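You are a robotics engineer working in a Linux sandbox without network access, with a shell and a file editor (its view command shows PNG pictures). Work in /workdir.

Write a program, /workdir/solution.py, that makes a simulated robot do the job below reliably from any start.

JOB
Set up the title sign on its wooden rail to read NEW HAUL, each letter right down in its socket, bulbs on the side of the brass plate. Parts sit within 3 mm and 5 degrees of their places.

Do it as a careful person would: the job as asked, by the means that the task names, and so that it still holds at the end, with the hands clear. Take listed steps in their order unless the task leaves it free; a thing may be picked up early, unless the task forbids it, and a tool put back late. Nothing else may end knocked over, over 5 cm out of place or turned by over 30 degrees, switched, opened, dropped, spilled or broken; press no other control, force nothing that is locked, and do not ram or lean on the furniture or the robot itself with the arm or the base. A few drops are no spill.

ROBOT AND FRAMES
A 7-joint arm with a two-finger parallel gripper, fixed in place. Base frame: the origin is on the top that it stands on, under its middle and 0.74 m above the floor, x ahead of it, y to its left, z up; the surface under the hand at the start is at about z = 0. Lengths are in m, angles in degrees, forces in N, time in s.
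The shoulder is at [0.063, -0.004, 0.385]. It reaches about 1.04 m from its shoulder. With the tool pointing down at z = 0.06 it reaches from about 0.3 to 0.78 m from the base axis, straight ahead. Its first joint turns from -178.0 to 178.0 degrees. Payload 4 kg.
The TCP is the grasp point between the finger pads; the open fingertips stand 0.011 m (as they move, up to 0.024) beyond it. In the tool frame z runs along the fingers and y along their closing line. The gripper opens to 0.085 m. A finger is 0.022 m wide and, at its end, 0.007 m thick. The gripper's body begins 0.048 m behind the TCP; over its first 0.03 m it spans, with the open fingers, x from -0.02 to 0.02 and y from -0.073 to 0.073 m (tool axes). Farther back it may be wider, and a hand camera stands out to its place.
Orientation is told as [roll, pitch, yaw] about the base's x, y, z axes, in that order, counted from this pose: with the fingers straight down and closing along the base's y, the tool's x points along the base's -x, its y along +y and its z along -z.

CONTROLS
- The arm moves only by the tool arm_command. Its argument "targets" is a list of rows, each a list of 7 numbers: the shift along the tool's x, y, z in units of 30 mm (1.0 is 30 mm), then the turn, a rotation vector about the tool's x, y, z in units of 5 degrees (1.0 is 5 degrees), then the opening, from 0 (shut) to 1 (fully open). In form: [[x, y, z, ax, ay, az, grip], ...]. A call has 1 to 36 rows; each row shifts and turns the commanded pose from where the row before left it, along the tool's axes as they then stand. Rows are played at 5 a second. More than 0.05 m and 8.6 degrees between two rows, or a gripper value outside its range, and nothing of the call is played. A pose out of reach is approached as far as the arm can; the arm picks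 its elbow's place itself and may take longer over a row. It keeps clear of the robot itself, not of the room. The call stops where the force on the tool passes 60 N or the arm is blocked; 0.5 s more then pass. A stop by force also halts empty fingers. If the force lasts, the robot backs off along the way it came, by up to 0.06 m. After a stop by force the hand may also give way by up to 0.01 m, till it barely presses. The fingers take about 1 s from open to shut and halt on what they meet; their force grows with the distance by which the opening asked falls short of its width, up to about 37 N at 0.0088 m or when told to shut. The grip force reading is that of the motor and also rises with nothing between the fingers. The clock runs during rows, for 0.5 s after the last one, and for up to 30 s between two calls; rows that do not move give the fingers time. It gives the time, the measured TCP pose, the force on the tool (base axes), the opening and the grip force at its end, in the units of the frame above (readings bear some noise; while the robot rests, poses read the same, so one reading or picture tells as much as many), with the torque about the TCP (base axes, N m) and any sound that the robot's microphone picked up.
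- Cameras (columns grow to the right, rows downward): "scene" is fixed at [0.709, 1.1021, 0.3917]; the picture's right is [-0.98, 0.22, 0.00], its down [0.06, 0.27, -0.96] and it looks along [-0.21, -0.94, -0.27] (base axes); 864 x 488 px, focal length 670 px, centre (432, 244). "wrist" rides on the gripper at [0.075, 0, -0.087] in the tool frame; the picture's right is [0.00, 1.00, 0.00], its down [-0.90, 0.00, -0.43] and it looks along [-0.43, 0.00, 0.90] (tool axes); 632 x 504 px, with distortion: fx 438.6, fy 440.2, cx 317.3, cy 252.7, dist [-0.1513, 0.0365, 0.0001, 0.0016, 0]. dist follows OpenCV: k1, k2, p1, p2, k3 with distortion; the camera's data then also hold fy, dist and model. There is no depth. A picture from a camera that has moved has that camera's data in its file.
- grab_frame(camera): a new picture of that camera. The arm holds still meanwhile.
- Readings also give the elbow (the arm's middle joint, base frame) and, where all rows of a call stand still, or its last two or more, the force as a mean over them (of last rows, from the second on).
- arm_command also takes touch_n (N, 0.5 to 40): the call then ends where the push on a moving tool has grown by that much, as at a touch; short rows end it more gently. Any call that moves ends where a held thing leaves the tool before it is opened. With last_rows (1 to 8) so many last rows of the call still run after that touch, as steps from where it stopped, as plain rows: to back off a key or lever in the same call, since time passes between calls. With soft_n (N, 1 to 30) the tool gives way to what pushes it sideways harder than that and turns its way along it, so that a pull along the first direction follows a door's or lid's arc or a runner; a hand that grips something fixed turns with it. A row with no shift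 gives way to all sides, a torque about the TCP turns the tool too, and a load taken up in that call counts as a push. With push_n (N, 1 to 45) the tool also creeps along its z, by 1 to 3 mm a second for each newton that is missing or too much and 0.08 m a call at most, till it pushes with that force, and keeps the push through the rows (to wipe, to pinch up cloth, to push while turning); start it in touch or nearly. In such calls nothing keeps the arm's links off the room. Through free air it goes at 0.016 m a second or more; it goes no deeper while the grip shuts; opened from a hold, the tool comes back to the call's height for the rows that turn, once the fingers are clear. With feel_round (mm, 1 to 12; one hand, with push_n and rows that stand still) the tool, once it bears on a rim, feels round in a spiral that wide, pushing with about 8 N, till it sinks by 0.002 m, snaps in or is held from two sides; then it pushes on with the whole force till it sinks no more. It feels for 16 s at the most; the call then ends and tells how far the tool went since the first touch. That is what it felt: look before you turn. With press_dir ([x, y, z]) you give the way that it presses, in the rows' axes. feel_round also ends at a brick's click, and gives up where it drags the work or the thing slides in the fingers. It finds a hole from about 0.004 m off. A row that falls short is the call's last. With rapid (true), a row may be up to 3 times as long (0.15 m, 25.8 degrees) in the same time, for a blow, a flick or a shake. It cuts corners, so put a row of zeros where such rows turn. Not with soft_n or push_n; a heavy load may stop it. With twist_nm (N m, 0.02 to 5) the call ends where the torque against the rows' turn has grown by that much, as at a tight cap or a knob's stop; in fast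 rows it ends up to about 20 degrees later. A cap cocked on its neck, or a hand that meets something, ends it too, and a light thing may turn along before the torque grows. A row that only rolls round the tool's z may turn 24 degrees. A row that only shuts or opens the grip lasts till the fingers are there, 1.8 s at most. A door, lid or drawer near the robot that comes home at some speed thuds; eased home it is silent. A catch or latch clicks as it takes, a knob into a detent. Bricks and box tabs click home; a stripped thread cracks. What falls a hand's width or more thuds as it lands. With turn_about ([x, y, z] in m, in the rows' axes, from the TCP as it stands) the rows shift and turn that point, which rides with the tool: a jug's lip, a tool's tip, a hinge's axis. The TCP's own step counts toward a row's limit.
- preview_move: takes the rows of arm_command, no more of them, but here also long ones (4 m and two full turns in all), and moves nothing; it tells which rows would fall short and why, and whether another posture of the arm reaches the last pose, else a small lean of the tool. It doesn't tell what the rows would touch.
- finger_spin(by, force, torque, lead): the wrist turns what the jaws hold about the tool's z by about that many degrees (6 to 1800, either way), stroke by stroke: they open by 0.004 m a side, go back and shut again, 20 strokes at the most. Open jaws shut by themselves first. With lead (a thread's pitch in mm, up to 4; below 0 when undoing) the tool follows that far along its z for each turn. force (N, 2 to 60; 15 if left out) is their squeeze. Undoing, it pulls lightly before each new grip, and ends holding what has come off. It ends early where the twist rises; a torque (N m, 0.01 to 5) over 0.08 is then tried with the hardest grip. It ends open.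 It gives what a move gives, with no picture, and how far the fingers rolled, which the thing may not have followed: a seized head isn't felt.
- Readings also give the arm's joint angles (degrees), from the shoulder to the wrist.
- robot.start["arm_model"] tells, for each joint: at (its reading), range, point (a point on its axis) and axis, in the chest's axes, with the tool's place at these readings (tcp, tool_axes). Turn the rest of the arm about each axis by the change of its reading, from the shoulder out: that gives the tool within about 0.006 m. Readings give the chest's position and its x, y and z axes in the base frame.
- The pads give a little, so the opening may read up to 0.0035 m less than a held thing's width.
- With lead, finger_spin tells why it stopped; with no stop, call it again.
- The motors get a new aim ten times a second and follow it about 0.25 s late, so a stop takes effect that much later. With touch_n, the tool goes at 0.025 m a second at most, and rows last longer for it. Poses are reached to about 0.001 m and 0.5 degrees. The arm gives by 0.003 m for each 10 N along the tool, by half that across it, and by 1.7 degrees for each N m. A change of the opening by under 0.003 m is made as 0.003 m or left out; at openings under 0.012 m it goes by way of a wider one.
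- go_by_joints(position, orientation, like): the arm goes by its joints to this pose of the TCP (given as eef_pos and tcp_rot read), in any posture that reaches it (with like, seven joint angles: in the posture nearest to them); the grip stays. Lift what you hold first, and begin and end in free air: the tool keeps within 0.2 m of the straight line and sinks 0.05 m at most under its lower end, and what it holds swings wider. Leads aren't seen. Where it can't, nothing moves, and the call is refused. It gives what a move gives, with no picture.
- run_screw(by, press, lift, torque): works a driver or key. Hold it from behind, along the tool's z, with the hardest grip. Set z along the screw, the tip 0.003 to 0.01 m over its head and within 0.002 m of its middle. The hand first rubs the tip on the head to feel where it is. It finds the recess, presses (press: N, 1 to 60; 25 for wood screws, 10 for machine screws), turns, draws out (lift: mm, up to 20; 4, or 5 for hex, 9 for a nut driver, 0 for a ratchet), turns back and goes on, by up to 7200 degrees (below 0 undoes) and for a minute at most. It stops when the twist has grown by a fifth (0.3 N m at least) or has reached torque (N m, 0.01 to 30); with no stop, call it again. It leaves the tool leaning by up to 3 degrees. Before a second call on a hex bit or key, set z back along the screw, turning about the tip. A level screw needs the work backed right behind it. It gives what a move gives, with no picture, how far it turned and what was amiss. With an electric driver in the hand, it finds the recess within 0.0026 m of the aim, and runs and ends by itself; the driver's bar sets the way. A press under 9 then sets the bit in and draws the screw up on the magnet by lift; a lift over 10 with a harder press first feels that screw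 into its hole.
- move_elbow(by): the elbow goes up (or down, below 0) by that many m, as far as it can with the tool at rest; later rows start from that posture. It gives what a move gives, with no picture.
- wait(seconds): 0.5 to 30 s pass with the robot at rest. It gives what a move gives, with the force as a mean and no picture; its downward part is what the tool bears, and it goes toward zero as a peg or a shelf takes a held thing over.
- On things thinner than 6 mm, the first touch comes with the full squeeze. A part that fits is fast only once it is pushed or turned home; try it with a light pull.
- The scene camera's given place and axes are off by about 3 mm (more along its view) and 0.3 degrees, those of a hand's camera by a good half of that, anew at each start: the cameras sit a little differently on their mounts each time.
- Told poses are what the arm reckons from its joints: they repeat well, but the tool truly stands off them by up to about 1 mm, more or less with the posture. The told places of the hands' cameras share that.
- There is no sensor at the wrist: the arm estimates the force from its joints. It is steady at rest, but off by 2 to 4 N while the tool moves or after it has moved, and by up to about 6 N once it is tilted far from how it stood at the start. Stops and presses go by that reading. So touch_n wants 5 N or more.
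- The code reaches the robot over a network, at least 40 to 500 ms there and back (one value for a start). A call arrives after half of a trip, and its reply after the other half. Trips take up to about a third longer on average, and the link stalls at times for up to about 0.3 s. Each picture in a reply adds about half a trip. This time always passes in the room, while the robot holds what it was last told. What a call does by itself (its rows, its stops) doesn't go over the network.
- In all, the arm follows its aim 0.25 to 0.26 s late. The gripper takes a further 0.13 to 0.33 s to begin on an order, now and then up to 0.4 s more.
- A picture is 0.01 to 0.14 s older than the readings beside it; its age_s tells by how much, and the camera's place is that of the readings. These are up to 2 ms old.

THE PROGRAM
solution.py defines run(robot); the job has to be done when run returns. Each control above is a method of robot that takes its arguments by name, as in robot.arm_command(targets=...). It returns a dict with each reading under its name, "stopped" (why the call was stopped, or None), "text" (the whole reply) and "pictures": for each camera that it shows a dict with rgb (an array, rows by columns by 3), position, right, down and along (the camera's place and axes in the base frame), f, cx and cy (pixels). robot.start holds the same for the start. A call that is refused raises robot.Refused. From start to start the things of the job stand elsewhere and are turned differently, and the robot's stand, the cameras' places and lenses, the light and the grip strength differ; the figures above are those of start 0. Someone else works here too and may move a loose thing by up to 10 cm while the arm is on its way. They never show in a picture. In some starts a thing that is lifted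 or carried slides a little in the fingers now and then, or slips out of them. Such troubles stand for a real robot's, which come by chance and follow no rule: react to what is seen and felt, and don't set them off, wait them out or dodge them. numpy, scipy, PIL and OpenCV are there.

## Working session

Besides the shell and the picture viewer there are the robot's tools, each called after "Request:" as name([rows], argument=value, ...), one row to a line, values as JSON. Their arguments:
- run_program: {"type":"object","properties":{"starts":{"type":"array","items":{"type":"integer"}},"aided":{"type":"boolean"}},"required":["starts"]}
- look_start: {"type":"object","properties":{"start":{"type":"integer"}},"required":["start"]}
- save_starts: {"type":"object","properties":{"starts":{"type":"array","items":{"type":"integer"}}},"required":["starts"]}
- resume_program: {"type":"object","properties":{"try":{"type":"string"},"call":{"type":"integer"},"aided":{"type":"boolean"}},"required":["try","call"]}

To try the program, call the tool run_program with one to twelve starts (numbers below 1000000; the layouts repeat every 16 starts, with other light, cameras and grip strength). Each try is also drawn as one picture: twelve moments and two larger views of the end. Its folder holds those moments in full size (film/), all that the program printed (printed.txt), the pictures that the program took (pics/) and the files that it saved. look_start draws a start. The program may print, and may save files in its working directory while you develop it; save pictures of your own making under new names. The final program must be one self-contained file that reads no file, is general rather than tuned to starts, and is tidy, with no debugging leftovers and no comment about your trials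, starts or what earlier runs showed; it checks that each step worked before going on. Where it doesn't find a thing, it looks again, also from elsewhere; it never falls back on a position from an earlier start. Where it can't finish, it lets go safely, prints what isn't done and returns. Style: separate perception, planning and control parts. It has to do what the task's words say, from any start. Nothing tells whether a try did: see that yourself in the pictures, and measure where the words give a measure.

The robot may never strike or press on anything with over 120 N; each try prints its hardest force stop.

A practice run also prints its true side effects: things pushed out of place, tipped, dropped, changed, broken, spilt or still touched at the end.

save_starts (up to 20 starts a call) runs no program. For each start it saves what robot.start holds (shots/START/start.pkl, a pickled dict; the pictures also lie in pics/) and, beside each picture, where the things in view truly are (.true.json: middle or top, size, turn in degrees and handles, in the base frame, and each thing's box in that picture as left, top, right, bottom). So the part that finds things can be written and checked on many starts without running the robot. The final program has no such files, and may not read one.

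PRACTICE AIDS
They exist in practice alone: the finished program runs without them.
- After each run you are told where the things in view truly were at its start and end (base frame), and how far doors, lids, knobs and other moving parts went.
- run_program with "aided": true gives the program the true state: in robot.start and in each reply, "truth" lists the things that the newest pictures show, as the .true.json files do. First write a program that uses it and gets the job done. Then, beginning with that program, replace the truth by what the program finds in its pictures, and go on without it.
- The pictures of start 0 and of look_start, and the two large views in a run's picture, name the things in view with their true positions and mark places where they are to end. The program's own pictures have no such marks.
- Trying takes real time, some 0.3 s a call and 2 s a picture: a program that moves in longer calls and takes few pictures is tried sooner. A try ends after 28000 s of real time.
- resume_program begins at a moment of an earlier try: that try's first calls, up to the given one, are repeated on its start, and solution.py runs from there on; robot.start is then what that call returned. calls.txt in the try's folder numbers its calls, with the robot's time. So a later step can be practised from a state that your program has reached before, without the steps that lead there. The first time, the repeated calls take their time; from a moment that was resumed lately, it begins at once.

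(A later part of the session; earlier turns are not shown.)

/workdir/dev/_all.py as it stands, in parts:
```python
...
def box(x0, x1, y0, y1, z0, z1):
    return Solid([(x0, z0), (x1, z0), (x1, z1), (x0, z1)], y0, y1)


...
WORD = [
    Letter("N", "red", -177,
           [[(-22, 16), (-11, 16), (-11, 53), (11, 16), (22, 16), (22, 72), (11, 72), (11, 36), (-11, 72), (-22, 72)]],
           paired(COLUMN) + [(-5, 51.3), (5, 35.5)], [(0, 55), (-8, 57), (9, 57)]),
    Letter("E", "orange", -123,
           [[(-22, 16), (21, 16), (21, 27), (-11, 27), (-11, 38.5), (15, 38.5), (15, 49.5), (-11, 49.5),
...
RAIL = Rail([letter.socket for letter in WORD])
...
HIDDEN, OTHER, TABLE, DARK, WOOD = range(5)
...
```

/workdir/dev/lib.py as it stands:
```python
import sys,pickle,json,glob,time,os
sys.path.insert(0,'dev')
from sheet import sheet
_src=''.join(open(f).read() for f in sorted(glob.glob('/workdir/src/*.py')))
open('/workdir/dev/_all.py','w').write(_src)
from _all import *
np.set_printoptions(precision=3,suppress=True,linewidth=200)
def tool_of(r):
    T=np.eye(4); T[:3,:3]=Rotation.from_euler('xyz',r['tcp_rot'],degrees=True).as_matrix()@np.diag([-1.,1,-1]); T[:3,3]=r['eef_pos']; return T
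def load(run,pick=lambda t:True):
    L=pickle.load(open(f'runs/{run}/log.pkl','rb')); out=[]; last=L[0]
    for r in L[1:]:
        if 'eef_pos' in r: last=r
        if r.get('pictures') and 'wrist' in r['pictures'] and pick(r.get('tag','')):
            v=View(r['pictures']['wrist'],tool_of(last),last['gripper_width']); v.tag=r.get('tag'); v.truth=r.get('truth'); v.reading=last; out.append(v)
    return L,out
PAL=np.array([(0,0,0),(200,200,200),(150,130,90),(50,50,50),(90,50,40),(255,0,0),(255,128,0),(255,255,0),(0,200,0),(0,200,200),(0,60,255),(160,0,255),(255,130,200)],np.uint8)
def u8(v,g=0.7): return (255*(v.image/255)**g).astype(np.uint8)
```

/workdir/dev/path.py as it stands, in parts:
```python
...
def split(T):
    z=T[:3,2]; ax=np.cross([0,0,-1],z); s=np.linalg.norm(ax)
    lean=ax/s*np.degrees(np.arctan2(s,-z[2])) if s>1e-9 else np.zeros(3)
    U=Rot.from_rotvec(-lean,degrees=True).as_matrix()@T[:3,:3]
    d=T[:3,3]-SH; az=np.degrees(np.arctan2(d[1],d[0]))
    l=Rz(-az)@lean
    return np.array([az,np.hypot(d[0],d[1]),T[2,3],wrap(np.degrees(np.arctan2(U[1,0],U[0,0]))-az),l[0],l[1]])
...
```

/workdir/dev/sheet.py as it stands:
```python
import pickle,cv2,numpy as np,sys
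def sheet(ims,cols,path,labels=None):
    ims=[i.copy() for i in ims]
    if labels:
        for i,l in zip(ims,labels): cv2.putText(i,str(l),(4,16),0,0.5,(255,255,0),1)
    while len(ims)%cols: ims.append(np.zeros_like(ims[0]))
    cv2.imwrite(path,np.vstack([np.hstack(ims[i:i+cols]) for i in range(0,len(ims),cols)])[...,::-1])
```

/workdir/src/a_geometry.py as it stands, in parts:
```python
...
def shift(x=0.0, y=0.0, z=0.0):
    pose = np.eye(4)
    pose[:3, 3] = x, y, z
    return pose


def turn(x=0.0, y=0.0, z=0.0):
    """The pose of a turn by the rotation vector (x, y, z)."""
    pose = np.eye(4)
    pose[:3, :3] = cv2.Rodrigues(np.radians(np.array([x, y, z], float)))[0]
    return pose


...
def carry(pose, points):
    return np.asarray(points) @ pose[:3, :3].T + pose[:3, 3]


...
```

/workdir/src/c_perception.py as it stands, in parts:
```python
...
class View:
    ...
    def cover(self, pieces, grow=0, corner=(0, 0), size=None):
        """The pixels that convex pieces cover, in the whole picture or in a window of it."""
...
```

View /workdir/v/a.png

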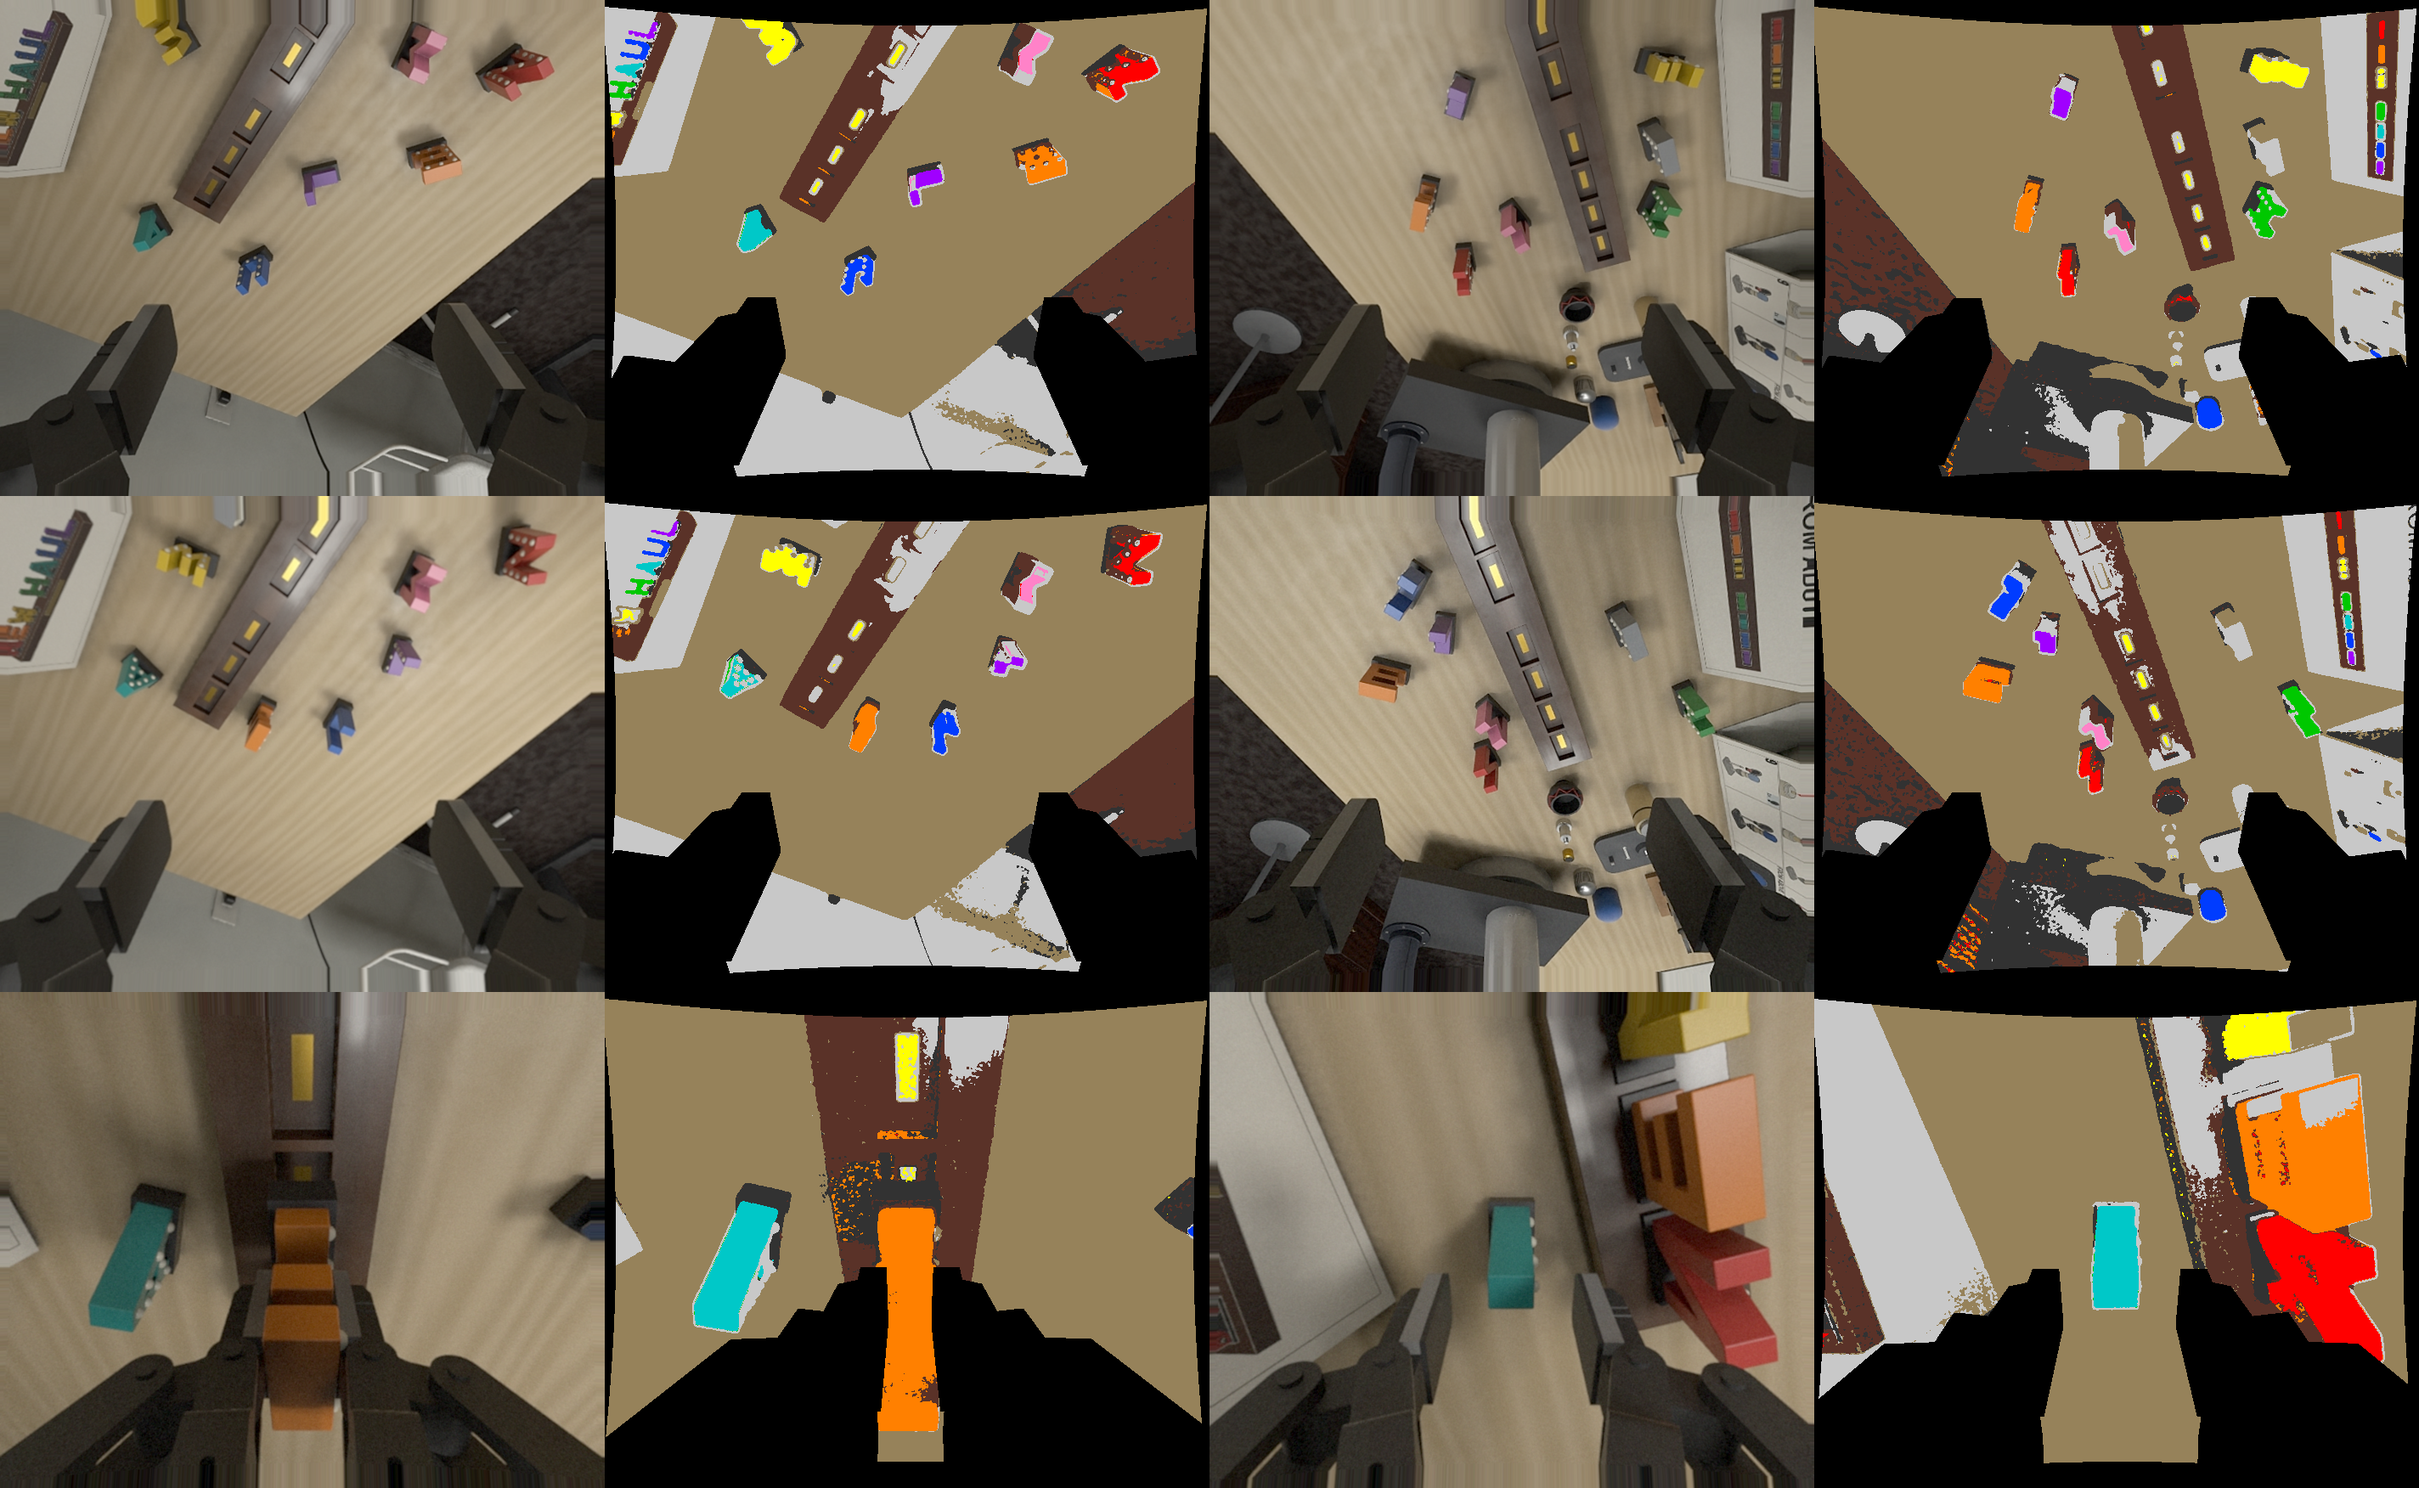

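```bash
cd /workdir && cat > dev/t2.py <<'E'
from lib import *
D={}
def tp(t): return shift(t['centre'][0],t['centre'][1],t['centre'][2]-0.036)@turn(z=t['yaw'])
LET={l.colour:l for l in WORD}; LET['pink']=WORD[2]
runs=[f'009_start{s}' for s in (0,1,8,9,13,15)]+['006_start2','004_start2']
for run in runs:
    L,V=load(run,lambda t:t=='survey' or 'above' in t or 'pre' in t or 'h20' in t or run.startswith('004'))
    if run.startswith('004'): V=V[::3]
    for v in V:
        sm=cv2.GaussianBlur(v.image,(0,0),0.9)+3
        c=np.log(sm[...,[0,2]]/sm[...,[1]]); tb=v.kinds==TABLE; t0=np.median(c[tb],0); lv=np.median(sm.max(2)[tb])
        F=np.dstack([c-t0,sm.max(2)/lv])
        allm=np.zeros_like(tb); ms={}
        for t in v.truth:
            n=t['name'].split()[0]
            if 'sign letter' in t['name']:
                allm|=v.cover([carry(tp(t),s.corners) for s in WORD[0].hull],4)
                if n in LET and t['tilt']<3:
                    st=LET[n].strokes if n!='pink' else [box(-.021,-.012,-.009,.009,.016,.072),box(.012,.021,-.009,.009,.016,.072)]
                    ms[n]=v.cover([carry(tp(t),s.corners) for s in st])
        for n,m in ms.items():
            for o,mm in ms.items():
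                if o!=n: m=m&~mm
            m=ndimage.binary_erosion(m,iterations=3)&(v.kinds!=HIDDEN); x=F[m]
            if len(x): D.setdefault(n,[]).append(x[np.random.randint(len(x),size=300)])
        for t in v.truth:
            if t['name']=='sign rail':
                P=shift(*t['centre'][:2])@turn(z=t['yaw']); m=ndimage.binary_erosion(v.cover([carry(P,RAIL.hull[0].corners)]),iterations=4)&~allm&(v.kinds!=HIDDEN); x=F[m]
                if len(x): D.setdefault('rail',[]).append(x[np.random.randint(len(x),size=600)])
            if 'microphone body' in t['name'] or t['name']=='microphone':
                m=ndimage.binary_erosion(v.cover([carry(shift(*t['centre']),box(-.01,.01,-.01,.01,-.04,.0).corners)]),iterations=1)&~allm&(v.kinds!=HIDDEN); x=F[m]
                if len(x): D.setdefault('mic',[]).append(x[np.random.randint(len(x),size=300)])
        x=F[ndimage.binary_erosion(tb,iterations=3)]; D.setdefault('table',[]).append(x[np.random.randint(len(x),size=600)])
print({t['name'] for t in L[0]['truth']})
col=dict(red=(255,0,0),orange=(255,140,0),yellow=(255,255,0),green=(0,220,0),teal=(0,220,220),blue=(60,100,255),purple=(170,60,255),pink=(255,150,210),rail=(140,90,70),table=(255,255,255),mic=(0,255,120))
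ims=[]
for lo,hi in ((0,.35),(.35,9)):
    im=np.zeros((900,900,3),np.uint8)
    for a in np.arange(-2,2.1,.5):
        cv2.line(im,(int(450+a*220),0),(int(450+a*220),900),(60,60,60)); cv2.line(im,(0,int(450+a*220)),(900,int(450+a*220)),(60,60,60))
    for n in col:
        if n not in D: continue
        x=np.concatenate(D[n]); x=x[(x[:,2]>lo)&(x[:,2]<=hi)]
        im[(450-x[:,1]*220).astype(int).clip(0,899),(450+x[:,0]*220).astype(int).clip(0,899)]=col[n]
    ims.append(im)
sheet(ims,2,'v/a.png',['dark','bright'])
pickle.dump(D,open('dev/colours.pkl','wb'))
E
python dev/t2.py
```

```text
{'microphone body', 'blue sign letter', 'sign leaflet', 'green sign letter', 'sign rail', 'microphone leaflet', 'yellow sign letter', 'shock mount', 'orange sign letter', 'purple sign letter', 'grey sign letter', 'microphone stem', 'pink sign letter', 'red sign letter', 'teal sign letter'}
```

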